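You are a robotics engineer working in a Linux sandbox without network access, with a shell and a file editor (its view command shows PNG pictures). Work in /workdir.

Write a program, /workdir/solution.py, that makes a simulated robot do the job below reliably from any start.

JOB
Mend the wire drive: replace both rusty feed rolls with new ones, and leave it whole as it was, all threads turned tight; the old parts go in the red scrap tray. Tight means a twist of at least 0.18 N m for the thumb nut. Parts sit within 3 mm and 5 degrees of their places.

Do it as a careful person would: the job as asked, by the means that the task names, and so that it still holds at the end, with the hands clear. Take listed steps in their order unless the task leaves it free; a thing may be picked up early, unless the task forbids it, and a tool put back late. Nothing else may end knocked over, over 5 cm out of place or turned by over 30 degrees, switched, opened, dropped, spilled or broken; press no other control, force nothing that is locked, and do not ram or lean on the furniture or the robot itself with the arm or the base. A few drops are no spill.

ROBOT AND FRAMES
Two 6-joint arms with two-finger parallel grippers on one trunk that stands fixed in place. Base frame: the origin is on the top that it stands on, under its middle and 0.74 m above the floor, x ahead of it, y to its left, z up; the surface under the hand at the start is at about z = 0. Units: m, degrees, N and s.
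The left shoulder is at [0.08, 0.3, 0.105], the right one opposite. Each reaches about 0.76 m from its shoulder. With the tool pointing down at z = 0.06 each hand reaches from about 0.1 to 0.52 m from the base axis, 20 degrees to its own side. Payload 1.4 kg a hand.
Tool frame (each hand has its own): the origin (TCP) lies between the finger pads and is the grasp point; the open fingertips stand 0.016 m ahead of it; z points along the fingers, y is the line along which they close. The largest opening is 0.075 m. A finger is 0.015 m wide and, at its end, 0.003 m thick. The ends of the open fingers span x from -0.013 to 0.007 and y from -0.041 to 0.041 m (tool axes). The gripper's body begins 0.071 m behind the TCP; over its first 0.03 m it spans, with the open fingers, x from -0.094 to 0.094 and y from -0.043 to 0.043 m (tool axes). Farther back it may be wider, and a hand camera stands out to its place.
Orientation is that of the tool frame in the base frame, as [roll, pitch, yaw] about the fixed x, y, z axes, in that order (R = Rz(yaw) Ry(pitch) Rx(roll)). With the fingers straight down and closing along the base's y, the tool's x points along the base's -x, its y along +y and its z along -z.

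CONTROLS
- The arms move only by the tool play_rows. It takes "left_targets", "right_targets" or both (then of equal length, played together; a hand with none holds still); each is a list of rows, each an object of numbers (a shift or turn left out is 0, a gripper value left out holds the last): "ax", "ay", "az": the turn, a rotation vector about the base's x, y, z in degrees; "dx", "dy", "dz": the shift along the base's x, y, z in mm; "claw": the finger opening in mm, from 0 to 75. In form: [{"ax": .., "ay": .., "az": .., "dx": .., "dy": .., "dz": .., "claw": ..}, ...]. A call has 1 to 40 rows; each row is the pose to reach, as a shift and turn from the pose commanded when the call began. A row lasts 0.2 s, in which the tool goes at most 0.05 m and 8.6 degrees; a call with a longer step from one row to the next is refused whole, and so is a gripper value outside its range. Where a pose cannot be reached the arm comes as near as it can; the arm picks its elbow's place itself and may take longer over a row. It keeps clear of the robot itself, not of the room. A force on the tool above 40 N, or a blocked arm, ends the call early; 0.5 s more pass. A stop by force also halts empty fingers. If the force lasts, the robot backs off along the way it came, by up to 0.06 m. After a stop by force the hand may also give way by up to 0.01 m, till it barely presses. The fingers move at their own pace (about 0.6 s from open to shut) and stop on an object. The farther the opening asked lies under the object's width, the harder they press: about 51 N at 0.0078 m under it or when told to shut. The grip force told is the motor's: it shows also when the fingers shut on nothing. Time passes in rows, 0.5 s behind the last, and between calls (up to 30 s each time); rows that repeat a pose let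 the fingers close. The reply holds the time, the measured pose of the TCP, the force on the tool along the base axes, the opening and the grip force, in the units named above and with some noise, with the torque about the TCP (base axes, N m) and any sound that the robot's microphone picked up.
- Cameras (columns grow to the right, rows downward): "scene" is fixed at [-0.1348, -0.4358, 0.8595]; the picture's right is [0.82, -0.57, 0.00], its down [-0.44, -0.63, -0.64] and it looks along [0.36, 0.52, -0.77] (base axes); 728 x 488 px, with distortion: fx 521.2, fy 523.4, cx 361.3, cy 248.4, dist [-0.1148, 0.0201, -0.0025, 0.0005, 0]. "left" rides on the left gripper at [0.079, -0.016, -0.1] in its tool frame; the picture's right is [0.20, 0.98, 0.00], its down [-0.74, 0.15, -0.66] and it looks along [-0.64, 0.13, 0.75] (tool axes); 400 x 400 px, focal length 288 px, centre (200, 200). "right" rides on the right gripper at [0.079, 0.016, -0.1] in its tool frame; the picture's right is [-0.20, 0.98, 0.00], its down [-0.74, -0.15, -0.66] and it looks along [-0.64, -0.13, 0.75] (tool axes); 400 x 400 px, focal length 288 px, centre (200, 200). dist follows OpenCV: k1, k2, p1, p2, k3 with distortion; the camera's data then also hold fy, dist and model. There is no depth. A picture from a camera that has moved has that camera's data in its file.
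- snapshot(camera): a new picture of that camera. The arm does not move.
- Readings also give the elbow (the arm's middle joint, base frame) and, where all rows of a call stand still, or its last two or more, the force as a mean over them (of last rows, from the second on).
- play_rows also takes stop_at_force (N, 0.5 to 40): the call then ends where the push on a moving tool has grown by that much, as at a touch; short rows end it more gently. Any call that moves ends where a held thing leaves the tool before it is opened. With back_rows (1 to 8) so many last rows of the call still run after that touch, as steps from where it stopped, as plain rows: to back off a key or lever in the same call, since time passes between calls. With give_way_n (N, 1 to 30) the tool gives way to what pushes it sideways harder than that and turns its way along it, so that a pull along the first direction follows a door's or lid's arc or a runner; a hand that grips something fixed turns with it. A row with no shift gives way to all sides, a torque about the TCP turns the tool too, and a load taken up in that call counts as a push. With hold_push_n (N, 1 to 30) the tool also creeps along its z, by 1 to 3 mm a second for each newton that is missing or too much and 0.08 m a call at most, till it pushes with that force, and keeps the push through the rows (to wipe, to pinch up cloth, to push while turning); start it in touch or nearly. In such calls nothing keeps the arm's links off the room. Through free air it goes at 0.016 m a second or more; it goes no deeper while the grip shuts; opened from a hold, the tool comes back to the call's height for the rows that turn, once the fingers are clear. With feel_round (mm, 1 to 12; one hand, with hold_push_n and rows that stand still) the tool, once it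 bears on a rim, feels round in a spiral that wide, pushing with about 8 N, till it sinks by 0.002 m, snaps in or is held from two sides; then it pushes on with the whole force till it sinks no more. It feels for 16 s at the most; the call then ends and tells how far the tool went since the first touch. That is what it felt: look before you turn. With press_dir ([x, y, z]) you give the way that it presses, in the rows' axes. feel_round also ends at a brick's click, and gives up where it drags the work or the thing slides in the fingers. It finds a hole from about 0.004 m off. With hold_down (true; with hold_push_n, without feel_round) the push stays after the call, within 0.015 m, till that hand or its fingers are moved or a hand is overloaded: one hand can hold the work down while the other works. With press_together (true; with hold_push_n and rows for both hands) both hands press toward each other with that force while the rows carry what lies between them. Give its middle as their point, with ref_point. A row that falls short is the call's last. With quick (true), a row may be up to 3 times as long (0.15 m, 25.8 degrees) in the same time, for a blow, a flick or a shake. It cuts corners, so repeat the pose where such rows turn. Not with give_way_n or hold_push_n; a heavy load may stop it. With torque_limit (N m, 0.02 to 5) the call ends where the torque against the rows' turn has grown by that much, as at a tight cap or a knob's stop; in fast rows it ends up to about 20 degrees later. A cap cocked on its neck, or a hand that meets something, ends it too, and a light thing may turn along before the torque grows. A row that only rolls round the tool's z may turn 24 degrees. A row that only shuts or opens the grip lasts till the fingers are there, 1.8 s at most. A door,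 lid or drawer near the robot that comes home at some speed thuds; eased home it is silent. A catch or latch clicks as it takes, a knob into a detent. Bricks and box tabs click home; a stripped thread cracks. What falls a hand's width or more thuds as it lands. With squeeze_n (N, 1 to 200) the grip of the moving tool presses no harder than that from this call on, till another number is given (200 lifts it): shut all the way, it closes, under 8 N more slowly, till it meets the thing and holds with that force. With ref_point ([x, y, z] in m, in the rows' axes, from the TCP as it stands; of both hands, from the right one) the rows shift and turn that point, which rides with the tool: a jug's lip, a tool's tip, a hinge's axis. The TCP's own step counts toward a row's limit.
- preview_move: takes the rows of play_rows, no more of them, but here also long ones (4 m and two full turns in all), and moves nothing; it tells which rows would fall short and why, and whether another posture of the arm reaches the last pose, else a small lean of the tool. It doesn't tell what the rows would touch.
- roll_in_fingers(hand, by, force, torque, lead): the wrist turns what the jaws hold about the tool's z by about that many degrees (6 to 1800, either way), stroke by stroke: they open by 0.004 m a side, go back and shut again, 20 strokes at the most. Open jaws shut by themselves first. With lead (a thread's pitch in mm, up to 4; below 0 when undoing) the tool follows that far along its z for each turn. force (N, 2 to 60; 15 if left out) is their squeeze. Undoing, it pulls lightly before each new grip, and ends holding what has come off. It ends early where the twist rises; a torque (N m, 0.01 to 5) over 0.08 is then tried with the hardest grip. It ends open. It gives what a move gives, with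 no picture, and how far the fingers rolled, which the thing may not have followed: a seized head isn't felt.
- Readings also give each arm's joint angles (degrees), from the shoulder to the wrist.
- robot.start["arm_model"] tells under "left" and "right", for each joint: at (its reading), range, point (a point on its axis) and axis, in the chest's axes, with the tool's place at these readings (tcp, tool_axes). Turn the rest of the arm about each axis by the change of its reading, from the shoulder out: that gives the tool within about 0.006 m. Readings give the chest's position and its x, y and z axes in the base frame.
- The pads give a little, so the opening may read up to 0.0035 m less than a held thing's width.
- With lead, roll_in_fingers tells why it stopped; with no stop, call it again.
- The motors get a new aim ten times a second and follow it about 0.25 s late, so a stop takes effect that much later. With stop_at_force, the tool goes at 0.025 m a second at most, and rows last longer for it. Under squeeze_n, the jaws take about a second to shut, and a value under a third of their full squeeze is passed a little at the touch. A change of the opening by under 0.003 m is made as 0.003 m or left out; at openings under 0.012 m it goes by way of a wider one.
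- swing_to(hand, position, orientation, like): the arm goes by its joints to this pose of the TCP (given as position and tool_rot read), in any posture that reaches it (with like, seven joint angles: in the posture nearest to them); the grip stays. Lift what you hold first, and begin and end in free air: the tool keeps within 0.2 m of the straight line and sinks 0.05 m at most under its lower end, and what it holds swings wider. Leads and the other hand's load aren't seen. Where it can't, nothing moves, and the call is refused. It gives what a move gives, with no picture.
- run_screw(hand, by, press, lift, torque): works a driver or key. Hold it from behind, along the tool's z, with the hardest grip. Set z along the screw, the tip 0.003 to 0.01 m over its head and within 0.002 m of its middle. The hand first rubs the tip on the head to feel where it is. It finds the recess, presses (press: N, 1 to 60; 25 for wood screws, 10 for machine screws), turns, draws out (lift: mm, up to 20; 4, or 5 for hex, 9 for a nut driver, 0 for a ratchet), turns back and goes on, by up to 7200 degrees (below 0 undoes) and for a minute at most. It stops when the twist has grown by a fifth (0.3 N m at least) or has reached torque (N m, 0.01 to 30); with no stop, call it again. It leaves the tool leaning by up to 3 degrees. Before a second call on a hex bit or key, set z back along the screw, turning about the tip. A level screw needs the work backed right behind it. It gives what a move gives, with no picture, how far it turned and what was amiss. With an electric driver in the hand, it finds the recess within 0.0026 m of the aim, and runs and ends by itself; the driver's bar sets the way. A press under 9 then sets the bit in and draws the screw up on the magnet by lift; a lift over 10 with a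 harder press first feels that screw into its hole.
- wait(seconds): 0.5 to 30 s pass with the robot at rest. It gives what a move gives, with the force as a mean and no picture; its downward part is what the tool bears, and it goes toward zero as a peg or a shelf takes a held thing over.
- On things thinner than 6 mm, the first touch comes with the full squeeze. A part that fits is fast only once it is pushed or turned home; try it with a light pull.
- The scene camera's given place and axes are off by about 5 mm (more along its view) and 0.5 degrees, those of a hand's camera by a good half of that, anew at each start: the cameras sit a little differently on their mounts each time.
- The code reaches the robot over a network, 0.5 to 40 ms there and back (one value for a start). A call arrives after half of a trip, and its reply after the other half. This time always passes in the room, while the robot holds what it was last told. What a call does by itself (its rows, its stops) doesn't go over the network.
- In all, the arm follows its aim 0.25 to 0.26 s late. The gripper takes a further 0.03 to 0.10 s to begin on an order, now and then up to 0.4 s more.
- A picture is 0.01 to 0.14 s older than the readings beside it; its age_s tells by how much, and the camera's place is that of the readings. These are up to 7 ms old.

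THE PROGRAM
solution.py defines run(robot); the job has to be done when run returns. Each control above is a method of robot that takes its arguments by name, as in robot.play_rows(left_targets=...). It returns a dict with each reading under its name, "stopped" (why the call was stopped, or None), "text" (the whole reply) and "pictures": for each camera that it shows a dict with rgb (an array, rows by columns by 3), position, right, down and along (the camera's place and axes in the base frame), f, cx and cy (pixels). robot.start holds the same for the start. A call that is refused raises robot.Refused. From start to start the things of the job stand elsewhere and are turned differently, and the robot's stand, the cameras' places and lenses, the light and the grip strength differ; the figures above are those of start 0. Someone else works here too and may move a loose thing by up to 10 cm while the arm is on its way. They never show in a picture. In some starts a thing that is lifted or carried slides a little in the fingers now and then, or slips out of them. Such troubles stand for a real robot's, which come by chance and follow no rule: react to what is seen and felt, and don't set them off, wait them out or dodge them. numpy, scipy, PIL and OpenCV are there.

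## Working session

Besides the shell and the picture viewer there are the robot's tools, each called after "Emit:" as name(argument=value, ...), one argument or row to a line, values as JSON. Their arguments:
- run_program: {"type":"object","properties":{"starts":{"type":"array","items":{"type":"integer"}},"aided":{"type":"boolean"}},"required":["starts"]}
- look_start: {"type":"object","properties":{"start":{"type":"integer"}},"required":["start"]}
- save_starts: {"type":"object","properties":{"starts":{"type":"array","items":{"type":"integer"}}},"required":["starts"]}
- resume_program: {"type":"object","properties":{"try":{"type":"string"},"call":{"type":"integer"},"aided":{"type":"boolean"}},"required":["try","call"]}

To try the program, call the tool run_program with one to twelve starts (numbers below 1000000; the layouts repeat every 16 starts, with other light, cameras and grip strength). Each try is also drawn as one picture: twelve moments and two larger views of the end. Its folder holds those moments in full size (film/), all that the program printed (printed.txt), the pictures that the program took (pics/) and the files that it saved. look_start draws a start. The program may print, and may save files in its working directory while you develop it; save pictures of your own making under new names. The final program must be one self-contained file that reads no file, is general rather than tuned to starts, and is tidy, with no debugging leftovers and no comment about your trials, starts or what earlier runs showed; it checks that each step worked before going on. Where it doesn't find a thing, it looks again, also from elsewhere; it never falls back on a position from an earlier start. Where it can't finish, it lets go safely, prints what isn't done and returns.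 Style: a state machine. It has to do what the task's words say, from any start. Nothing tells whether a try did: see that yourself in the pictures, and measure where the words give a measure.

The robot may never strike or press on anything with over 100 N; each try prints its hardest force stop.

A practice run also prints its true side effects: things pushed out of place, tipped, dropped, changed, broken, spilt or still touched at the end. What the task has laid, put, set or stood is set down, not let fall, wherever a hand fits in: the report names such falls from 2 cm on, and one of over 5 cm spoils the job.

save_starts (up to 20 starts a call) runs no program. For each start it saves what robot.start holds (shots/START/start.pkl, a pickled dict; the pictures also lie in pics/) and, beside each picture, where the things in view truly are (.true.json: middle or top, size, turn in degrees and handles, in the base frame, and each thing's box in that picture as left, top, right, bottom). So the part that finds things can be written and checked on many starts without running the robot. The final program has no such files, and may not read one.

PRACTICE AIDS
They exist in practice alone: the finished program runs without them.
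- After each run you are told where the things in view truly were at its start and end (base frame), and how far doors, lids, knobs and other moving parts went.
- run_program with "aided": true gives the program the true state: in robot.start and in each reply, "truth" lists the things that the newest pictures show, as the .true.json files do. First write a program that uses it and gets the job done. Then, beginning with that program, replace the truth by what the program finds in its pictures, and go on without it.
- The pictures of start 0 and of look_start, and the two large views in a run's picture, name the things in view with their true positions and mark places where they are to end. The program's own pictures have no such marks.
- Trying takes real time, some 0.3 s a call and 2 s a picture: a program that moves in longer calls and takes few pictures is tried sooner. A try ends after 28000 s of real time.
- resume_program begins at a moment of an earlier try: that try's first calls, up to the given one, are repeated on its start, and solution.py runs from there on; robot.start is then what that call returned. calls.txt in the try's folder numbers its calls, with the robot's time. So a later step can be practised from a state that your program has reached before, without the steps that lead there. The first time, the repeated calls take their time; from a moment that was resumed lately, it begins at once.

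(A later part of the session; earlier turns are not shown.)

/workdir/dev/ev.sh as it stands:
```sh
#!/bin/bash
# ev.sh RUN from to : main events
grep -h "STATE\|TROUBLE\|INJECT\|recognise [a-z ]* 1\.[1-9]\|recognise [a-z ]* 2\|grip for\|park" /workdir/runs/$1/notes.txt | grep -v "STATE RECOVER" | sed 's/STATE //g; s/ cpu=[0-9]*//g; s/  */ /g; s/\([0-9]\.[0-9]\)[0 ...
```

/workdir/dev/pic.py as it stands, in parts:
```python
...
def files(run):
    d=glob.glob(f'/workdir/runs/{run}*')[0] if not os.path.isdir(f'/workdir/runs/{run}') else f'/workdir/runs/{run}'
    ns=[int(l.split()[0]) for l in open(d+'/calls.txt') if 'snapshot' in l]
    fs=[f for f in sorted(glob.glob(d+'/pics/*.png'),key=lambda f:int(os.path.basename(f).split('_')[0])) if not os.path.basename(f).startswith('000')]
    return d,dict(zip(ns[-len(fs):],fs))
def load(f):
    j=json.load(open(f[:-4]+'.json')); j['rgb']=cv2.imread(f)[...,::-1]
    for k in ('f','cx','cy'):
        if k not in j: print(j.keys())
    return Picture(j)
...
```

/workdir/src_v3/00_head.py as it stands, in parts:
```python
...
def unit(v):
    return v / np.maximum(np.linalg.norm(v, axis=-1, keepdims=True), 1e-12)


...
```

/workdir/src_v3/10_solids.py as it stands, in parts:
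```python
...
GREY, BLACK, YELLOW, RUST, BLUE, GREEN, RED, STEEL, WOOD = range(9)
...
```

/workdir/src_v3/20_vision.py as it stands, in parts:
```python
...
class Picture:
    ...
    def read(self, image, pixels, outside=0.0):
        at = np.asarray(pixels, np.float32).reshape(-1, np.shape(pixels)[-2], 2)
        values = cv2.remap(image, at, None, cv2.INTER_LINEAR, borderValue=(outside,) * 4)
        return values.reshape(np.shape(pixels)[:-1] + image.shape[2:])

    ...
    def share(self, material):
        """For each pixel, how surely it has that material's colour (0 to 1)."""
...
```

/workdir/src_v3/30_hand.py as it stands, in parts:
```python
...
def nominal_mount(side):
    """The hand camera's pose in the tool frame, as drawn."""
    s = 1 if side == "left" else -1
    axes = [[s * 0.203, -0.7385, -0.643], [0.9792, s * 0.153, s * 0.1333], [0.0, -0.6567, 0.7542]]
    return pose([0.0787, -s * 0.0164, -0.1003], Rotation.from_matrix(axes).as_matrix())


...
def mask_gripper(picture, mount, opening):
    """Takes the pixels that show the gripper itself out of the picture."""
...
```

Emit:
run_program(
  starts=[128,129,130,131,132,133,135,136,137,139,140,142],
)

```text
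start 128: the program ran to its end; ended at 1111 s after 798 calls; force stops 0; side effects: none; picture: runs/030_start128/film.png
truly, at the start (base frame, m): new feed roll middle [0.147, -0.223, 0.006], turned -41.0 degrees; new feed roll middle [0.163, -0.049, 0.006], turned 6.0 degrees; roll guard middle [0.238, 0.0, 0.111], turned -90.0 degrees; scrap top [0.32, 0.3, 0.004], turned -90.0 degrees; red scrap tray middle [0.32, 0.3, 0.015], turned -90.0 degrees; peg board middle [0.25, -0.27, 0.01], turned -90.0 degrees; leaflet middle [0.625, 0.11, 0.133], turned -100.0 degrees
truly, at the end (base frame, m): roll guard middle [0.238, 0.0, 0.111], turned -90.0 degrees; rusty feed roll middle [0.321, 0.331, 0.01], turned -61.0 degrees; rusty feed roll middle [0.318, 0.27, 0.01], turned 23.0 degrees; scrap top [0.32, 0.3, 0.004], turned -90.0 degrees; red scrap tray middle [0.32, 0.3, 0.015], turned -90.0 degrees; peg board middle [0.25, -0.27, 0.01], turned -90.0 degrees
ROLL_ON: stopped in row 7 (right hand): the held thing left the tool; the commanded pose is now the measured one
done: rusty rolls in the tray, 2 of 2
done: new rolls on their shafts, 2 of 2
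done: thumb nuts tight, 2 of 2
done: guard clicked home, 1 of 1

start 129: the program ran to its end; ended at 1289 s after 978 calls; force stops 0; side effects: none; picture: runs/030_start129/film.png
truly, at the start (base frame, m): new feed roll middle [0.433, -0.29, 0.006], turned 124.0 degrees; new feed roll middle [0.286, -0.463, 0.006], turned -33.0 degrees; roll guard middle [0.288, -0.05, 0.111], turned -90.0 degrees; scrap top [0.37, 0.25, 0.004], turned -90.0 degrees; red scrap tray middle [0.37, 0.25, 0.015], turned -90.0 degrees; peg board middle [0.3, -0.32, 0.01], turned -90.0 degrees; leaflet middle [0.67, -0.036, 0.133], turned -96.0 degrees
truly, at the end (base frame, m): roll guard middle [0.288, -0.05, 0.111], turned -90.0 degrees; rusty feed roll middle [0.377, 0.283, 0.01], turned 4.0 degrees; rusty feed roll middle [0.377, 0.218, 0.01], turned -71.0 degrees; scrap top [0.37, 0.25, 0.004], turned -90.0 degrees; peg board middle [0.3, -0.32, 0.01], turned -90.0 degrees; red scrap tray middle [0.37, 0.25, 0.015], turned -90.0 degrees
SCRAP_ROLL: stopped in row 8 (left hand): the held thing left the tool; the commanded pose is now the measured one
done: rusty rolls in the tray, 2 of 2
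done: new rolls on their shafts, 2 of 2
done: thumb nuts tight, 2 of 2
done: guard clicked home, 1 of 1

start 130: the program ran to its end; ended at 1353 s after 829 calls; force stops 0; side effects: none; picture: runs/030_start130/film.png
truly, at the start (base frame, m): new feed roll middle [0.278, -0.081, 0.013], turned -5.0 degrees; new feed roll middle [0.101, 0.072, 0.006], turned 56.0 degrees; roll guard middle [0.188, 0.05, 0.111], turned -90.0 degrees; scrap top [0.27, 0.35, 0.004], turned -90.0 degrees; red scrap tray middle [0.27, 0.35, 0.015], turned -90.0 degrees; peg board middle [0.278, -0.174, 0.01], turned -67.0 degrees; leaflet middle [0.554, 0.157, 0.133], turned -88.0 degrees
truly, at the end (base frame, m): roll guard middle [0.188, 0.05, 0.111], turned -90.0 degrees; rusty feed roll middle [0.269, 0.39, 0.01], turned 144.0 degrees; rusty feed roll middle [0.271, 0.321, 0.01], turned 60.0 degrees; scrap top [0.27, 0.35, 0.004], turned -90.0 degrees; red scrap tray middle [0.27, 0.35, 0.015], turned -90.0 degrees; peg board middle [0.283, -0.173, 0.01], turned -68.0 degrees
SCRAP_ROLL: stopped in row 4 (left hand): the held thing left the tool; the commanded pose is now the measured one
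SCRAP_ROLL: stopped in row 9 (left hand): the held thing left the tool; the commanded pose is now the measured one
ROLL_ON: the right hand fell short on its way
ROLL_ON: the right arm can't follow that way
done: rusty rolls in the tray, 2 of 2
done: new rolls on their shafts, 2 of 2
done: thumb nuts tight, 2 of 2
done: guard clicked home, 1 of 1

start 131: the program ran to its end; ended at 1337 s after 804 calls; force stops 0; side effects: none; picture: runs/030_start131/film.png
truly, at the start (base frame, m): new feed roll middle [0.427, -0.239, 0.006], turned 134.0 degrees; new feed roll middle [0.227, -0.132, 0.006], turned -162.0 degrees; roll guard middle [0.288, 0.0, 0.111], turned -90.0 degrees; scrap top [0.37, 0.3, 0.004], turned -90.0 degrees; red scrap tray middle [0.37, 0.3, 0.015], turned -90.0 degrees; peg board middle [0.3, -0.27, 0.01], turned -90.0 degrees; leaflet middle [0.628, 0.013, 0.133], turned -105.0 degrees
truly, at the end (base frame, m): roll guard middle [0.288, 0.0, 0.111], turned -90.0 degrees; rusty feed roll middle [0.37, 0.272, 0.01], turned 30.0 degrees; rusty feed roll middle [0.369, 0.331, 0.01], turned -70.0 degrees; scrap top [0.37, 0.3, 0.004], turned -90.0 degrees; red scrap tray middle [0.37, 0.3, 0.015], turned -90.0 degrees; peg board middle [0.3, -0.27, 0.01], turned -90.0 degrees
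the wire drive is nowhere to be seen
done: rusty rolls in the tray, 2 of 2
done: new rolls on their shafts, 2 of 2
done: thumb nuts tight, 2 of 2
done: guard clicked home, 1 of 1

start 132: the program ran to its end; ended at 969 s after 657 calls; force stops 0; side effects: none; picture: runs/030_start132/film.png
truly, at the start (base frame, m): new feed roll middle [0.213, -0.101, 0.006], turned 35.0 degrees; new feed roll middle [0.172, -0.007, 0.006], turned 85.0 degrees; roll guard middle [0.238, 0.05, 0.111], turned -90.0 degrees; rusty feed roll middle [0.254, 0.083, 0.096], turned -90.0 degrees; rusty feed roll middle [0.254, 0.017, 0.096], turned -90.0 degrees; red scrap tray middle [0.32, 0.35, 0.015], turned -90.0 degrees; peg board middle [0.25, -0.22, 0.01], turned -90.0 degrees; leaflet middle [0.55, -0.02, 0.133], turned -99.0 degrees
truly, at the end (base frame, m): new feed roll middle [0.254, 0.017, 0.096], turned -24.0 degrees; new feed roll middle [0.254, 0.083, 0.096], turned -18.0 degrees; roll guard middle [0.238, 0.05, 0.111], turned -90.0 degrees; rusty feed roll middle [0.319, 0.382, 0.01], turned -81.0 degrees; rusty feed roll middle [0.32, 0.322, 0.01], turned 23.0 degrees; scrap top [0.32, 0.35, 0.004], turned -90.0 degrees; red scrap tray middle [0.32, 0.35, 0.015], turned -90.0 degrees; peg board middle [0.25, -0.22, 0.01], turned -90.0 degrees
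ROLL_ON: the new roll is not where it was
done: rusty rolls in the tray, 2 of 2
done: new rolls on their shafts, 2 of 2
done: thumb nuts tight, 2 of 2
done: guard clicked home, 1 of 1

start 133: the program ran to its end; ended at 1047 s after 674 calls; force stops 0; side effects: none; picture: runs/030_start133/film.png
truly, at the start (base frame, m): new feed roll middle [0.274, -0.376, 0.006], turned -124.0 degrees; new feed roll middle [0.457, -0.363, 0.014], turned -132.0 degrees; thumb nut middle [0.304, -0.067, 0.111], turned -90.0 degrees; thumb nut middle [0.304, -0.133, 0.111], turned -90.0 degrees; roll guard middle [0.288, -0.1, 0.111], turned -90.0 degrees; rusty feed roll middle [0.304, -0.067, 0.096], turned -90.0 degrees; rusty feed roll middle [0.304, -0.133, 0.096], turned -90.0 degrees; scrap top [0.37, 0.2, 0.004], turned -90.0 degrees; peg board middle [0.409, -0.344, 0.01], turned -83.0 degrees; red scrap tray middle [0.37, 0.2, 0.015], turned -90.0 degrees; leaflet middle [0.609, 0.008, 0.133], turned -72.0 degrees
truly, at the end (base frame, m): new feed roll middle [0.304, -0.067, 0.096], turned -35.0 degrees; new feed roll middle [0.304, -0.133, 0.096], turned -53.0 degrees; thumb nut middle [0.304, -0.067, 0.11], turned 44.0 degrees; thumb nut middle [0.304, -0.133, 0.11], turned 31.0 degrees; roll guard middle [0.288, -0.1, 0.111], turned -90.0 degrees; rusty feed roll middle [0.368, 0.231, 0.01], turned -61.0 degrees; rusty feed roll middle [0.371, 0.17, 0.01], turned -106.0 degrees; scrap top [0.37, 0.2, 0.004], turned -90.0 degrees; peg board middle [0.409, -0.344, 0.01], turned -83.0 degrees; red scrap tray middle [0.37, 0.2, 0.015], turned -90.0 degrees
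done: rusty rolls in the tray, 2 of 2
done: new rolls on their shafts, 2 of 2
done: thumb nuts tight, 2 of 2
done: guard clicked home, 1 of 1

start 135: the program ran to its end; ended at 1064 s after 721 calls; force stops 0; side effects: none; picture: runs/030_start135/film.png
truly, at the start (base frame, m): new feed roll middle [0.236, -0.023, 0.006], turned 72.0 degrees; new feed roll middle [0.114, -0.113, 0.006], turned 166.0 degrees; roll guard middle [0.288, 0.1, 0.111], turned -90.0 degrees; scrap top [0.37, 0.4, 0.004], turned -90.0 degrees; red scrap tray middle [0.37, 0.4, 0.015], turned -90.0 degrees; peg board middle [0.3, -0.17, 0.01], turned -90.0 degrees; leaflet middle [0.622, 0.18, 0.133], turned -76.0 degrees
truly, at the end (base frame, m): roll guard middle [0.288, 0.1, 0.111], turned -90.0 degrees; rusty feed roll middle [0.37, 0.428, 0.01], turned 50.0 degrees; rusty feed roll middle [0.369, 0.369, 0.01], turned 30.0 degrees; scrap top [0.37, 0.4, 0.004], turned -90.0 degrees; red scrap tray middle [0.37, 0.4, 0.015], turned -90.0 degrees; peg board middle [0.3, -0.17, 0.01], turned -90.0 degrees
ROLL_ON: stopped in row 9 (left hand): the held thing left the tool; the commanded pose is now the measured one
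done: rusty rolls in the tray, 2 of 2
done: new rolls on their shafts, 2 of 2
done: thumb nuts tight, 2 of 2
done: guard clicked home, 1 of 1

start 136: the program ran to its end; ended at 1103 s after 723 calls; force stops 0; side effects: none; picture: runs/030_start136/film.png
truly, at the start (base frame, m): new feed roll middle [0.297, -0.144, 0.006], turned -52.0 degrees; new feed roll middle [0.086, -0.119, 0.006], turned 172.0 degrees; roll guard middle [0.188, 0.0, 0.111], turned -90.0 degrees; scrap top [0.27, 0.3, 0.004], turned -90.0 degrees; red scrap tray middle [0.27, 0.3, 0.015], turned -90.0 degrees; peg board middle [0.2, -0.27, 0.01], turned -90.0 degrees; leaflet middle [0.552, 0.015, 0.133], turned -94.0 degrees
truly, at the end (base frame, m): roll guard middle [0.188, 0.0, 0.111], turned -90.0 degrees; rusty feed roll middle [0.269, 0.331, 0.01], turned -70.0 degrees; rusty feed roll middle [0.27, 0.27, 0.01], turned -16.0 degrees; scrap top [0.27, 0.3, 0.004], turned -90.0 degrees; red scrap tray middle [0.27, 0.3, 0.015], turned -90.0 degrees; peg board middle [0.2, -0.27, 0.01], turned -90.0 degrees
ROLL_ON: stopped in row 13 (right hand): the held thing left the tool; the commanded pose is now the measured one
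done: rusty rolls in the tray, 2 of 2
done: new rolls on their shafts, 2 of 2
done: thumb nuts tight, 2 of 2
done: guard clicked home, 1 of 1

start 137: the program ran to its end; ended at 954 s after 668 calls; force stops 0; side effects: none; picture: runs/030_start137/film.png
truly, at the start (base frame, m): new feed roll middle [0.363, -0.272, 0.006], turned 119.0 degrees; new feed roll middle [0.242, -0.208, 0.018], turned 42.0 degrees; roll guard middle [0.288, -0.05, 0.111], turned -90.0 degrees; scrap top [0.37, 0.25, 0.004], turned -90.0 degrees; red scrap tray middle [0.37, 0.25, 0.015], turned -90.0 degrees; peg board middle [0.189, -0.23, 0.01], turned -124.0 degrees; leaflet middle [0.642, -0.156, 0.133], turned -87.0 degrees
truly, at the end (base frame, m): roll guard middle [0.288, -0.05, 0.111], turned -90.0 degrees; rusty feed roll middle [0.37, 0.23, 0.01], turned -19.0 degrees; rusty feed roll middle [0.37, 0.288, 0.01], turned 31.0 degrees; scrap top [0.37, 0.25, 0.004], turned -90.0 degrees; red scrap tray middle [0.37, 0.25, 0.015], turned -90.0 degrees; peg board middle [0.185, -0.235, 0.01], turned -124.0 degrees
done: rusty rolls in the tray, 2 of 2
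done: new rolls on their shafts, 2 of 2
done: thumb nuts tight, 2 of 2
done: guard clicked home, 1 of 1

start 139: the program ran to its end; ended at 1024 s after 686 calls; force stops 0; side effects: none; picture: runs/030_start139/film.png
truly, at the start (base frame, m): new feed roll middle [0.114, -0.105, 0.006], turned 7.0 degrees; new feed roll middle [0.336, 0.03, 0.006], turned -165.0 degrees; roll guard middle [0.188, 0.1, 0.111], turned -90.0 degrees; scrap top [0.27, 0.4, 0.004], turned -90.0 degrees; red scrap tray middle [0.27, 0.4, 0.015], turned -90.0 degrees; peg board middle [0.2, -0.17, 0.01], turned -90.0 degrees; leaflet middle [0.54, 0.025, 0.133], turned -82.0 degrees
truly, at the end (base frame, m): roll guard middle [0.188, 0.1, 0.111], turned -90.0 degrees; rusty feed roll middle [0.269, 0.432, 0.01], turned -20.0 degrees; rusty feed roll middle [0.269, 0.37, 0.01], turned 30.0 degrees; scrap top [0.27, 0.4, 0.004], turned -90.0 degrees; red scrap tray middle [0.27, 0.4, 0.015], turned -90.0 degrees; peg board middle [0.2, -0.17, 0.01], turned -90.0 degrees
ROLL_ON: the new roll is not where it was
done: rusty rolls in the tray, 2 of 2
done: new rolls on their shafts, 2 of 2
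done: thumb nuts tight, 2 of 2
done: guard clicked home, 1 of 1

start 140: the program ran to its end; ended at 1133 s after 692 calls; force stops 0; side effects: none; picture: runs/030_start140/film.png
truly, at the start (base frame, m): new feed roll middle [0.221, -0.29, 0.006], turned 75.0 degrees; new feed roll middle [0.285, -0.234, 0.006], turned 87.0 degrees; roll guard middle [0.288, -0.1, 0.111], turned -90.0 degrees; scrap top [0.37, 0.2, 0.004], turned -90.0 degrees; red scrap tray middle [0.37, 0.2, 0.015], turned -90.0 degrees; peg board middle [0.3, -0.37, 0.01], turned -90.0 degrees; leaflet middle [0.656, -0.046, 0.133], turned -91.0 degrees
truly, at the end (base frame, m): roll guard middle [0.288, -0.1, 0.111], turned -90.0 degrees; rusty feed roll middle [0.37, 0.23, 0.01], turned -70.0 degrees; rusty feed roll middle [0.374, 0.163, 0.01], turned -59.0 degrees; scrap top [0.37, 0.2, 0.004], turned -90.0 degrees; peg board middle [0.3, -0.37, 0.01], turned -90.0 degrees; red scrap tray middle [0.37, 0.2, 0.015], turned -90.0 degrees
done: rusty rolls in the tray, 2 of 2
done: new rolls on their shafts, 2 of 2
done: thumb nuts tight, 2 of 2
done: guard clicked home, 1 of 1

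start 142: the program ran to its end; ended at 1060 s after 772 calls; force stops 0; side effects: none; picture: runs/030_start142/film.png
truly, at the start (base frame, m): new feed roll middle [0.185, -0.064, 0.006], turned -102.0 degrees; new feed roll middle [0.335, -0.149, 0.006], turned 142.0 degrees; roll guard middle [0.288, 0.0, 0.111], turned -90.0 degrees; rusty feed roll middle [0.304, 0.033, 0.096], turned -90.0 degrees; rusty feed roll middle [0.304, -0.033, 0.096], turned -90.0 degrees; scrap top [0.37, 0.3, 0.004], turned -90.0 degrees; red scrap tray middle [0.37, 0.3, 0.015], turned -90.0 degrees; peg board middle [0.3, -0.27, 0.01], turned -90.0 degrees; leaflet middle [0.622, -0.102, 0.133], turned -83.0 degrees
truly, at the end (base frame, m): new feed roll middle [0.304, -0.033, 0.096], turned 117.0 degrees; new feed roll middle [0.304, 0.033, 0.096], turned 110.0 degrees; roll guard middle [0.288, 0.0, 0.111], turned -90.0 degrees; rusty feed roll middle [0.369, 0.331, 0.01], turned -51.0 degrees; rusty feed roll middle [0.369, 0.268, 0.01], turned -81.0 degrees; scrap top [0.37, 0.3, 0.004], turned -90.0 degrees; red scrap tray middle [0.37, 0.3, 0.015], turned -90.0 degrees; peg board middle [0.3, -0.27, 0.01], turned -90.0 degrees
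ROLL_ON: the right hand does not get to its place
done: rusty rolls in the tray, 2 of 2
done: new rolls on their shafts, 2 of 2
done: thumb nuts tight, 2 of 2
done: guard clicked home, 1 of 1
```

```bash
cd /workdir; grep -n "notice drive\|search\|STATE" runs/030_start131/notes.txt | cut -c1-110 | head -60; ls runs/030_start131/pics | head -8
```

```text
1:#0 STATE PREPARE t=0 cpu=0
2:#0 STATE FIND_DRIVE t=0 cpu=0
3:#5 search guard [289.1   2.1 124.5] 2 364
4:#7 notice drive [445.4 -82.8  78. ] 0.17 51
5:#7 search guard [445.4 -82.8 124.5] 2 329
6:#10 notice drive [500.6   8.7  78. ] 0.14 72
7:#10 search guard [500.6   8.7 124.5] 2 320
8:#12 notice drive [516.5   1.5  78. ] 0.13 55
9:#12 search guard [550.6  35.3 124.5] 1 307
10:#15 search guard [180.    0.  124.5] 0 306
11:#17 notice drive [559.6 -23.7  78. ] 0.40 38
12:#17 notice drive [314.3  22.3  78. ] 0.31 82
13:#17 search guard [559.6 -23.7 124.5] 2 286
14:#17 search guard [314.3  22.3 124.5] 1 286
15:#19 notice drive [442.3 -75.8  78. ] 0.23 108
16:#19 notice drive [562.6 -26.2  78. ] 0.33 56
17:#19 search guard [180.  -80.  124.5] 0 283
18:#21 notice drive [ 331.  -112.1   78. ] 0.19 53
19:#21 search guard [ 331.  -112.1  124.5] 1 265
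20:#24 notice drive [471.  -32.3  78. ] 0.22 71
21:#24 notice drive [505.3  66.1  78. ] 0.24 69
22:#24 search guard [471.  -32.3 124.5] 2 264
23:#26 notice drive [504.    9.6  78. ] 0.17 55
24:#26 search guard [505.3  66.1 124.5] 1 263
25:#29 search guard [140.   80.  124.5] 0 262
26:#31 notice drive [555.7 -35.7  78. ] 0.33 44
27:#31 notice drive [554.7 144.3  78. ] 0.29 58
28:#31 search guard [554.7 144.3 124.5] 1 250
29:#33 search guard [260.   80.  124.5] 0 245
30:#35 notice drive [328.1   8.7  78. ] 0.10 39
31:#35 notice drive [572.7 -17.8  78. ] 0.24 61
32:#35 search guard [ 60.    0.  124.5] 0 242
33:#37 search guard [100.  120.  124.5] 0 236
34:#40 search guard [340.  120.  124.5] 0 221
35:#43 notice drive [454.7 -29.7  78. ] 0.20 50
36:#43 search guard [220.  200.  124.5] 0 216
37:#45 notice drive [358.5  26.4  78. ] 0.19 37
38:#45 search guard [358.5  26.4 124.5] 1 202
39:#47 notice drive [448.7 -66.7  78. ] 0.16 76
40:#47 notice drive [563.3 -13.6  78. ] 0.22 61
41:#47 search guard [ 140.  -200.   124.5] 0 201
42:#49 search guard [140.  240.  124.5] 0 188
43:#49 search guard [100.  240.  124.5] 0 187
44:#52 search guard [ 380.  -240.   124.5] 0 178
45:#54 notice drive [499.4 -39.2  78. ] 0.23 68
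46:#54 search guard [499.4 -39.2 124.5] 1 169
47:#56 notice drive [512.9   8.7  78. ] 0.17 67
48:#56 notice drive [548.  111.8  78. ] 0.34 110
49:#56 search guard [548.  111.8 124.5] 1 169
50:#59 search guard [340.  280.  124.5] 0 168
51:#61 search guard [ 260.  -320.   124.5] 0 159
52:#64 search guard [260.  360.  124.5] 0 135
53:#67 search guard [ 100.  -360.   124.5] 0 109
54:#67 search guard [ 460.  -280.   124.5] 0 108
55:#70 search guard [  60.  -360.   124.5] 0 103
56:#70 search guard [ 180.  -400.   124.5] 0 102
57:#70 search guard [ 380.  -360.   124.5] 0 101
58:#72 search guard [380.  360.  124.5] 0 95
59:#75 search guard [140.  400.  124.5] 0 83
60:#75 search guard [ 100.  -400.   124.5] 0 82
000_left.json
000_left.png
000_right.json
000_right.png
000_scene.json
000_scene.png
007_scene.json
007_scene.png
```

```bash
cd /workdir; dev/ev.sh 030_start130 | sed -n 8,60p | cut -c1-125; dev/ev.sh 030_start142 | grep -B2 -A6 TROUBLE | cut -c1-125
```

```text
#176 park nut [400. 460. 0.] 60.9 tilt 0
#189 NUT_OFF t=414
#262 park nut [280. 220. 0.] 16.2 tilt 0
#276 SCRAP_ROLL t=557
#276 grip for rusty roll 2.1 (left, r10, w10, h-81, 0.04)
#288 TROUBLE SCRAP_ROLL stopped in row 4 (left hand): the held thing left the tool; the commanded pose is now the measured on
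#293 FIND_PARTS t=582
#303 recognise rusty roll 1.51 0.85 t26 h-162 at [205.4 76.9 104.9] tilt 26
#303 SCRAP_ROLL t=605
#303 grip for rusty roll 2.0 (left, r10, w17, h-158, 0.04)
#329 SCRAP_ROLL t=648
#329 grip for rusty roll 2.6 (left, r0, w0, h-81, 0.04)
#341 TROUBLE SCRAP_ROLL stopped in row 9 (left hand): the held thing left the tool; the commanded pose is now the measured on
#346 FIND_PARTS t=674
#356 recognise rusty roll 1.58 0.87 t12 h-54 at [210.6 7.1 100.9] tilt 12
#356 SCRAP_ROLL t=697
#356 grip for rusty roll 2.6 (left, r20, w8, h-55, 0.04)
#381 ROLL_ON t=734
#381 grip for new roll 5.5 (right, r15, w15, h-234, 0.04)
#389 TROUBLE ROLL_ON the right hand fell short on its way
#393 FIND_PARTS t=758
#403 recognise new roll 1.76 0.91 t22 h-87 at [104.5 67.3 3.8] tilt 22
#403 ROLL_ON t=778
#403 grip for new roll 8.8 (right, r25, w9, h-247, 0.04)
#415 TROUBLE ROLL_ON the right arm cant follow that way
#419 FIND_PARTS t=806
#429 recognise new roll 1.68 0.83 t7 h43 at [105.1 64.2 12.3] tilt 7
#429 ROLL_ON t=826
#429 grip for new roll 4.2 (right, r30, w26, h-5, 0.04)
#488 ROLL_ON t=898
#488 grip for new roll 5.6 (right, r25, w3, h-79, 0.04)
#545 NUT_ON t=962
#545 grip for nut 1.6 (left, r0, w0, h-4, 0.029)
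#587 TIGHTEN t=1016
#652 NUT_ON t=1120
#652 grip for nut 2.0 (left, r0, w0, h61, 0.029)
#697 TIGHTEN t=1169
#759 GUARD_ON t=1272
#759 grip for guard 1.3 (left, r20, w20, h87, 0.05)
#802 PRESS_GUARD t=1320
#826 INSPECT t=1343
#829 REPORT t=1353
#343 ROLL_ON t=515
#343 grip for new roll 3.9 (right, r10, w10, h-218, 0.04)
#392 TROUBLE ROLL_ON the right hand does not get to its place
#397 PUT_ASIDE t=568
#397 park new roll [ 340. -480. 0.] -32.6 tilt 0
#411 ROLL_ON t=586
#411 grip for new roll 3.5 (right, r10, w9, h47, 0.04)
#470 NUT_ON t=642
#470 grip for nut 1.6 (left, r0, w0, h-93, 0.029)
```

```bash
cd /workdir; grep -n "notice drive\|STATE" runs/030_start131/notes.txt | cut -c1-110 | sed -n 28,50p; ls runs/030_start131/pics | head -30 | tr '\n' ' '; cat dev/pic.py; sed -n 140,330p src/20_vision.py | grep -n "def patches" -A32
```

```text
84:#113 notice drive [516.8   1.4  78. ] 0.16 58
87:#118 notice drive [568.6 -12.5  78. ] 0.28 23
88:#118 notice drive [313.   26.7  78. ] 0.21 84
91:#120 notice drive [443.7 -76.   78. ] 0.22 77
92:#120 notice drive [563.6 -26.3  78. ] 0.24 56
94:#122 notice drive [ 321.6 -106.8   78. ] 0.21 99
96:#125 notice drive [292.6   6.2  78. ] 0.81 277
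107:#138 STATE FIND_PARTS t=376 cpu=76
129:#164 STATE GUARD_OFF t=457 cpu=85
152:#194 STATE NUT_OFF t=494 cpu=90
183:#287 STATE NUT_OFF t=632 cpu=96
216:#376 STATE SCRAP_ROLL t=772 cpu=103
238:#402 STATE SCRAP_ROLL t=808 cpu=108
266:#429 STATE ROLL_ON t=844 cpu=114
296:#467 STATE ROLL_ON t=887 cpu=119
329:#501 STATE NUT_ON t=930 cpu=125
359:#553 STATE TIGHTEN t=989 cpu=130
376:#610 STATE NUT_ON t=1090 cpu=133
400:#659 STATE TIGHTEN t=1146 cpu=137
416:#720 STATE GUARD_ON t=1250 cpu=139
454:#775 STATE PRESS_GUARD t=1304 cpu=144
480:#801 STATE INSPECT t=1328 cpu=146
484:#804 STATE REPORT t=1337 cpu=148
000_left.json 000_left.png 000_right.json 000_right.png 000_scene.json 000_scene.png 007_scene.json 007_scene.png 010_left.json 010_left.png 014_right.json 014_right.png 017_right.json 017_right.png 021_left.json 021_left.png 024_left.json 024_left.png 027_left.json 027_left.png 030_left.json 030_left.png 034_right.json 034_right.png 037_right.json 037_right.png 041_left.json 041_left.png 044_left.json 044_left.png """pic.py RUN cols size n[:tag] ...  -> dev/m.png ; pictures by call number, with the model's outline if a tag is given"""
exec(open('/workdir/dev/lib.py').read())
import json
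def files(run):
    d=glob.glob(f'/workdir/runs/{run}*')[0] if not os.path.isdir(f'/workdir/runs/{run}') else f'/workdir/runs/{run}'
    ns=[int(l.split()[0]) for l in open(d+'/calls.txt') if 'snapshot' in l]
    fs=[f for f in sorted(glob.glob(d+'/pics/*.png'),key=lambda f:int(os.path.basename(f).split('_')[0])) if not os.path.basename(f).startswith('000')]
    return d,dict(zip(ns[-len(fs):],fs))
def load(f):
    j=json.load(open(f[:-4]+'.json')); j['rgb']=cv2.imread(f)[...,::-1]
    for k in ('f','cx','cy'):
        if k not in j: print(j.keys())
    return Picture(j)
KIND={k.name:k for k in (GUARD,OLD_ROLL,NEW_ROLL,NUT,TRAY,BOARD)}
if __name__=='__main__':
    d,fs=files(sys.argv[1]); cols,size=int(sys.argv[2]),int(sys.argv[3]); kept=pickle.load(open(d+'/kept.pkl','rb')); ims=[]
    for a in sys.argv[4:]:
        n,_,tag=a.partition(':'); n=min(fs,key=lambda k:abs(k-int(n))); tag,_,zoom=tag.partition(':'); pic=load(fs[n]); s=2 if not zoom else 4
        im=(255*(bgr(pic,s)/255.)**0.7).astype(np.uint8)
        for k in [k for k in kept if k['n']==n and tag and k['tag'].replace(' ','_').startswith(tag)]:
            mask_gripper(pic,k['mount'],k['width'])
            solids=DRIVE if k['tag']=='drive' else KIND[k['held'] if k['tag']=='grip' else k['tag']].solids
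            im=overlay(pic,solids,k['T'],s=s)
        if zoom: im=im[400:1200,400:1200].copy()
        f=size/max(im.shape[:2]); im=cv2.resize(im,None,fx=f,fy=f,interpolation=cv2.INTER_AREA); t=np.zeros((size,size,3),np.uint8); t[:im.shape[0],:im.shape[1]]=im[:size,:size]
        cv2.putText(t,a,(4,16),0,0.55,(0,255,0),2); ims.append(t)
    while len(ims)%cols: ims.append(np.zeros_like(ims[0]))
    cv2.imwrite('/workdir/dev/m.png',np.vstack([np.hstack(ims[i:i+cols]) for i in range(0,len(ims),cols)]))
157:def patches(picture, camera, kind, height):
158-    """Patches of the kind's colour and about its size, as poses on a level plane, the largest first."""
159-    shown = (picture.share(kind.colour) > 0.5) & picture.free
160-    labels, count = ndimage.label(ndimage.binary_dilation(shown, iterations=2))
161-    longest = np.ptp(kind.hull[:, :2], axis=0).max()
162-    found = []
163-    for label, window in enumerate(ndimage.find_objects(labels), 1):
164-        rows, columns = np.nonzero((labels[window] == label) & shown[window])
165-        if len(rows) < 10:
166-            continue
167-        rays = picture.rays(np.c_[columns + window[1].start, rows + window[0].start]) @ camera[:3, :3].T
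168-        if (unit(rays)[:, 2] > -0.15).any():
169-            continue
170-        depth = (height - camera[2, 3]) / rays[:, 2]
171-        points = camera[:3, 3] + rays * depth[:, None]
172-        area = np.sum((depth / picture.focal[0]) ** 2 / -rays[:, 2])
173-        middle, sides, angle = cv2.minAreaRect(points[:, :2].astype(np.float32))
174-        if 0.45 * longest < max(sides) < 1.25 * longest + 0.02 and area > 0.05 * longest ** 2 and on_bench(middle):
175-            found.append((area, pose([*middle, height - kind.top], turn_z(angle + 90 * (sides[0] > sides[1])))))
176-    return [T for _, T in sorted(found, key=lambda f: -f[0])]
177-
178-
```

```bash
cd /workdir; python3 dev/pic.py 030_start131 3 400 3 5 7 17 33 125
```

```text
(no output)
```

View /workdir/dev/m.png

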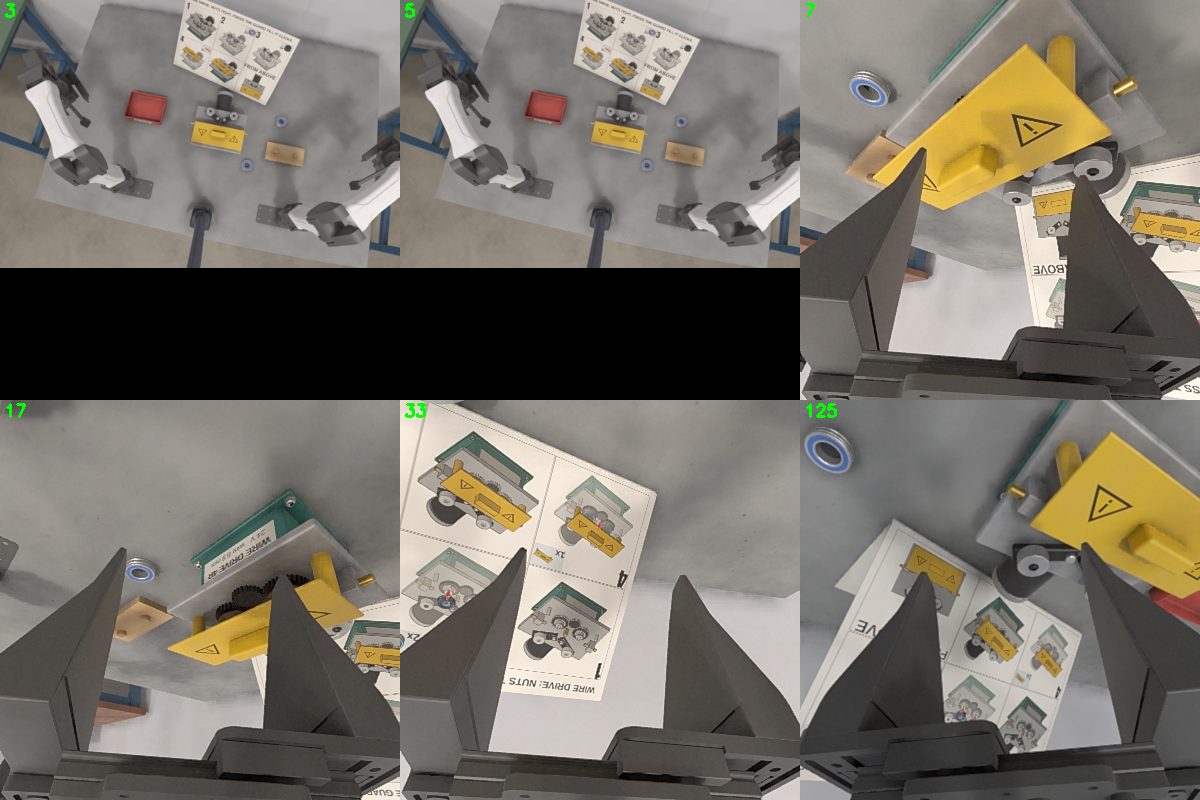

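```bash
cd /workdir; cat > dev/w2.py <<'E'
import sys; sys.argv=sys.argv[:1]; __name__='x'
exec(open('/workdir/dev/pic.py').read())
d,fs=files('030_start131')
ims=[]
for n in (7,10,17):
    pic=load(fs[n]); side='left' if 'left' in fs[n] else 'right'
    mask_gripper(pic,nominal_mount(side),0.075)
    sh=(pic.share(YELLOW)>0.5)&pic.free
    labels,c=ndimage.label(ndimage.binary_dilation(sh,iterations=2))
    cam=pic.given
    for l in range(1,c+1):
        r,cc=np.nonzero((labels==l)&sh)
        if len(r)<100: continue
        rays=pic.rays(np.c_[cc,r])@cam[:3,:3].T
        P=cam[:3,3]+rays*((0.1245-cam[2,3])/rays[:,2])[:,None]
        print(n,len(r),unit(rays)[:,2].max(),cv2.minAreaRect((P[:,:2]*1000).astype(np.float32)))
    im=pic.rgb[...,::-1].astype(np.uint8).copy(); im[sh]=(255,0,255); ims.append(im)
cv2.imwrite('dev/m.png',np.hstack(ims))
E
python3 dev/w2.py; sed -n 140,300p src/20_vision.py
```

```text
7 18134 -0.2755450123152581 ((317.3802795410156, -79.64347839355469), (110.97265625, 306.6445007324219), 4.993254661560059)
7 190 -0.6279370829053174 ((320.98114013671875, 73.55062103271484), (8.705443382263184, 12.822473526000977), 5.8052263259887695)
7 594 -0.29405282009576605 ((448.2723083496094, -84.5880126953125), (34.088409423828125, 90.14531707763672), 50.80236053466797)
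7 1444 -0.219281047368524 ((599.75439453125, -13.957221984863281), (78.49578857421875, 178.46697998046875), 73.7119369506836)
10 2647 -0.6283929355569383 ((413.75439453125, -78.25856018066406), (45.82148742675781, 25.599964141845703), 70.3988265991211)
10 1900 -0.38293211220441586 ((502.0476379394531, 9.573699951171875), (110.50299835205078, 30.83057975769043), 47.660396575927734)
17 2264 -0.32320517125836734 ((317.33782958984375, 22.28072738647461), (39.53373336791992, 157.0261688232422), 76.76863861083984)
17 103 -0.4266687757267452 ((306.49322509765625, 61.074893951416016), (10.038482666015625, 16.35844612121582), 69.1748046875)
17 3336 -0.20270464094292198 ((355.48760986328125, -180.74838256835938), (147.58624267578125, 301.20037841796875), 49.918338775634766)
17 738 -0.19521289145888757 ((560.0347900390625, -22.5205078125), (52.86681365966797, 170.78428649902344), 72.5922622680664)
    """A coarse pose in the camera's frame: the one near T whose surfaces meet the right colours."""
    random = np.random.default_rng(seed)
    root = np.linalg.cholesky(cov)
    mean, scatter = np.zeros(6), 1.2 * np.eye(6)
    for blurs in ((6, 5, 4), (3, 2, 1.5, 1.5)):
        probes = colour_probes(picture, solids, T @ small(root @ mean), hiding)
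        for blur in blurs if probes else ():
            draws = mean + random.standard_normal((700, 6)) @ scatter.T
            motions = draws @ root.T
            axes, origins = T[:3, :3] @ turn(motions[:, 3:]), apply(T, motions[:, :3])
            score = np.zeros(len(draws))
            for material, points, weight in probes:
                pixels = picture.project(points @ axes.transpose(0, 2, 1) + origins[:, None])
                score += weight * picture.read(picture.odds(material, blur), pixels).mean(1)
            score = score / sum(abs(p[2]) for p in probes) - 0.001 * (draws ** 2).sum(1)
            best = draws[np.argsort(-score)[:35]]
            mean = best.mean(0)
            scatter = np.linalg.cholesky(1.5 * np.cov(best.T) + 0.1 * scatter @ scatter.T)
    return T @ small(root @ mean)


class Edges:
    """Model points on visible edges, each with the places across it where the picture has one."""

    def __init__(self, picture, points, normals, change, weight, reach):
        self.points, self.normals, self.weight = points, normals, weight
        self.alike = ~change.any(1)
        self.pixels = picture.project(points)
        self.offsets = np.arange(-reach - 1.0, reach + 1.01, 0.5)
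        line = self.pixels[:, None] + self.offsets[:, None] * normals[:, None]
        sideways = normals[:, None, ::-1] * [1, -1]
        profile = sum(picture.read(picture.shade, line + k * sideways) for k in (-1, 0, 1)) / 3
        slope = profile[:, 4:] - profile[:, :-4]
        known = np.abs(change).sum(1) > 0
        strength = np.where(known[:, None], np.einsum("nsc,nc->ns", slope, unit(change)),
                            np.abs(slope[..., 0]))
        shown = picture.shows(line)
        strength = np.where(shown[:, 4:] & shown[:, :-4], strength, np.nan)
        before, at, after = strength[:, :-2], strength[:, 1:-1], strength[:, 2:]
        peak = (at > before) & (at >= after) & (at > 0.04)
        between = np.where(peak, 0.5 * (before - after) / np.where(peak, before - 2 * at + after, 1), 0)
        self.found = self.offsets[3:-3] + 0.5 * between
        usual = np.where(known, np.clip(0.25 * np.linalg.norm(change, axis=1), 0.08, 0.2), 0.1)
        self.vote = np.where(peak, at ** 2 / (at ** 2 + usual[:, None] ** 2), 0)
        self.vote *= np.where(peak, at / np.where(peak, at, 1e-6).max(1, keepdims=True), 0) ** 0.5

    def match(self, picture, points, sigma):
        """How far the found edges lie from the points (pixels), and how surely they are theirs."""
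        moved = ((picture.project(points) - self.pixels) * self.normals).sum(1)
        miss = self.found - moved[:, None]
        vote = self.vote * np.exp(-0.5 * (miss / sigma) ** 2)
        total = vote.sum(1)
        return (vote * miss).sum(1) / np.maximum(total, 1e-9), total / (total + 0.15)

    def slopes(self, picture, points):
        """How each point moves across its edge with a small motion in the camera's frame."""
        n = self.normals * picture.focal / points[:, 2:]
        along = np.c_[n, -(n * points[:, :2]).sum(1) / points[:, 2]]
        return np.c_[along, np.cross(points, along)]


def shade_of(look):
    bright, red, yellow = np.moveaxis(look, -1, 0)
    green = bright - (red - yellow + red / 2) / 3
    logs = np.stack([green + red, green, green + red / 2 - yellow], -1)
    return Picture.channels(np.exp(logs)) * [0.7, 1, 1]


def find_edges(picture, solids, hiding, reach):
    """The visible edges of solids that are given in the camera's frame."""
    scene = list(solids) + list(hiding)
    parts = []
    for i, solid in enumerate(solids):
        if solid.weight > 0:
            step = 4.0 * max(solid.frame[2, 3], 0.08) / picture.focal[0]
            points, tangents, edge = solid.outline(np.zeros(3), step)
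            parts.append((points, tangents, np.full(len(points), i), edge))
    points, tangents, owner, edge = (np.concatenate(p) for p in zip(*parts))
    pixels = picture.project(points)
    along = picture.project(points + 1e-4 * tangents) - pixels
    lengthwise = np.linalg.norm(along, axis=1) * points[:, 2] / (1e-4 * picture.focal[0])
    normals = unit(along)[:, ::-1] * [1, -1]
    keep = np.flatnonzero((points[:, 2] > 0.03) & picture.shows(pixels) & (lengthwise > 0.2))
    points, owner, pixels, normals = points[keep], owner[keep], pixels[keep], normals[keep]
    if len(points) < 8:
        return None
    materials = np.array([s.material for s in scene] + [GREY])
    weights = np.array([s.weight for s in scene] + [1.0])
    sides = [cast(scene, np.zeros(3), picture.rays(pixels + k * normals)) for k in (-1.3, 1.3)]
    (_, first, first_face), (_, second, second_face) = sides
    in_view = cast(scene, np.zeros(3), points / points[:, 2:])[0] > points[:, 2] - 0.6 * MM
    visible = (in_view & ((first == owner) | (second == owner))
               & ((first != second) | (first_face != second_face)))
    change = shade_of(LOOKS[materials[second]]) - shade_of(LOOKS[materials[first]])
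    change[np.linalg.norm(change, axis=1) < 0.15] = 0
    change[np.isin(materials[first], list(TINTS)) & np.isin(materials[second], list(TINTS))] *= [0, 0.5, 0.5]
    alike = ~change.any(1)
    weight = weights[owner] * np.where(alike, 0.4, 1.0)
    use = visible & ~(alike & (materials[owner] == BLACK))
    if use.sum() < 8:
        return None
    edges = Edges(picture, points[use], normals[use], change[use], weight[use], reach)
    edges.owner = owner[use]
    return edges


class Fit:
    """A pose in the camera's frame, with what the picture tells of it (info) and how well it agrees."""

    def __init__(self, T, info=None, agreement=0.0, count=0):
        self.T, self.agreement, self.count = T, agreement, count
        self.info = np.zeros((6, 6)) if info is None else info


def settle(picture, edges, T, guess, cov, sigmas):
    """Moves T till the model's edges lie on the picture's; cov is that of the guess, in its frame."""
    prior = np.linalg.inv(cov)
    own = apply(inv(T), edges.points)
    for sigma in sigmas:
        points = apply(T, own)
        miss, sure = edges.match(picture, points, sigma)
        J = edges.slopes(picture, points) @ twist_map(T)
        weighted = J * (sure * edges.weight)[:, None] / (1.0 + 0.5 * sigma) ** 2
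        info = weighted.T @ J
        step = np.linalg.solve(info + prior, weighted.T @ miss - prior @ unsmall(inv(guess) @ T))
        T = T @ small(step)
    sure = edges.match(picture, apply(T, own), 1.0)[1]
    told = edges.weight * ~edges.alike
    return Fit(T, info, float(sure @ told / max(told.sum(), 1e-9)), float(sure @ told))


def fit_pose(picture, solids, guess, cov, hiding=(), searches=1):
    """Fits the solids to the picture.  guess is their pose in the camera's frame."""
    fits = []
    for attempt in range(searches + 1):
        fit = Fit(search_pose(picture, solids, guess, cov, hiding, attempt) if attempt else guess)
        for reach, sigmas in ((10, (5, 4, 3, 2.5)), (6, (2.5, 2, 1.5, 1.2)), (4, (1.2, 1, 0.8, 0.8))):
            edges = find_edges(picture, placed(solids, fit.T), hiding, reach)
            if edges is None:
                fit = Fit(fit.T)
                break
            fit = settle(picture, edges, fit.T, guess, cov, sigmas)
        fits.append(fit)
        if attempt and max(f.agreement for f in fits) > 0.72:
            break
    return max(fits, key=lambda f: f.agreement * np.sqrt(f.count))


def fit_among(picture, camera, solids, T, cov, others, searches=1):
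    """Fits solids that are thought to lie at T in the base frame; the others may hide them."""
    hiding = [s for s in placed(others, inv(camera), 0.0)
              if np.linalg.norm(s.frame[:2, 3]) - s.frame[2, 3] < 1.5 * np.linalg.norm(s.size)]
    FITS[:] = [(solids, inv(camera) @ T, cov, hiding, searches)]  # DBG
    return fit_pose(picture, solids, inv(camera) @ T, cov, hiding, searches)


def patches(picture, camera, kind, height):
    """Patches of the kind's colour and about its size, as poses on a level plane, the largest first."""
    shown = (picture.share(kind.colour) > 0.5) & picture.free
    labels, count = ndimage.label(ndimage.binary_dilation(shown, iterations=2))
    longest = np.ptp(kind.hull[:, :2], axis=0).max()
```

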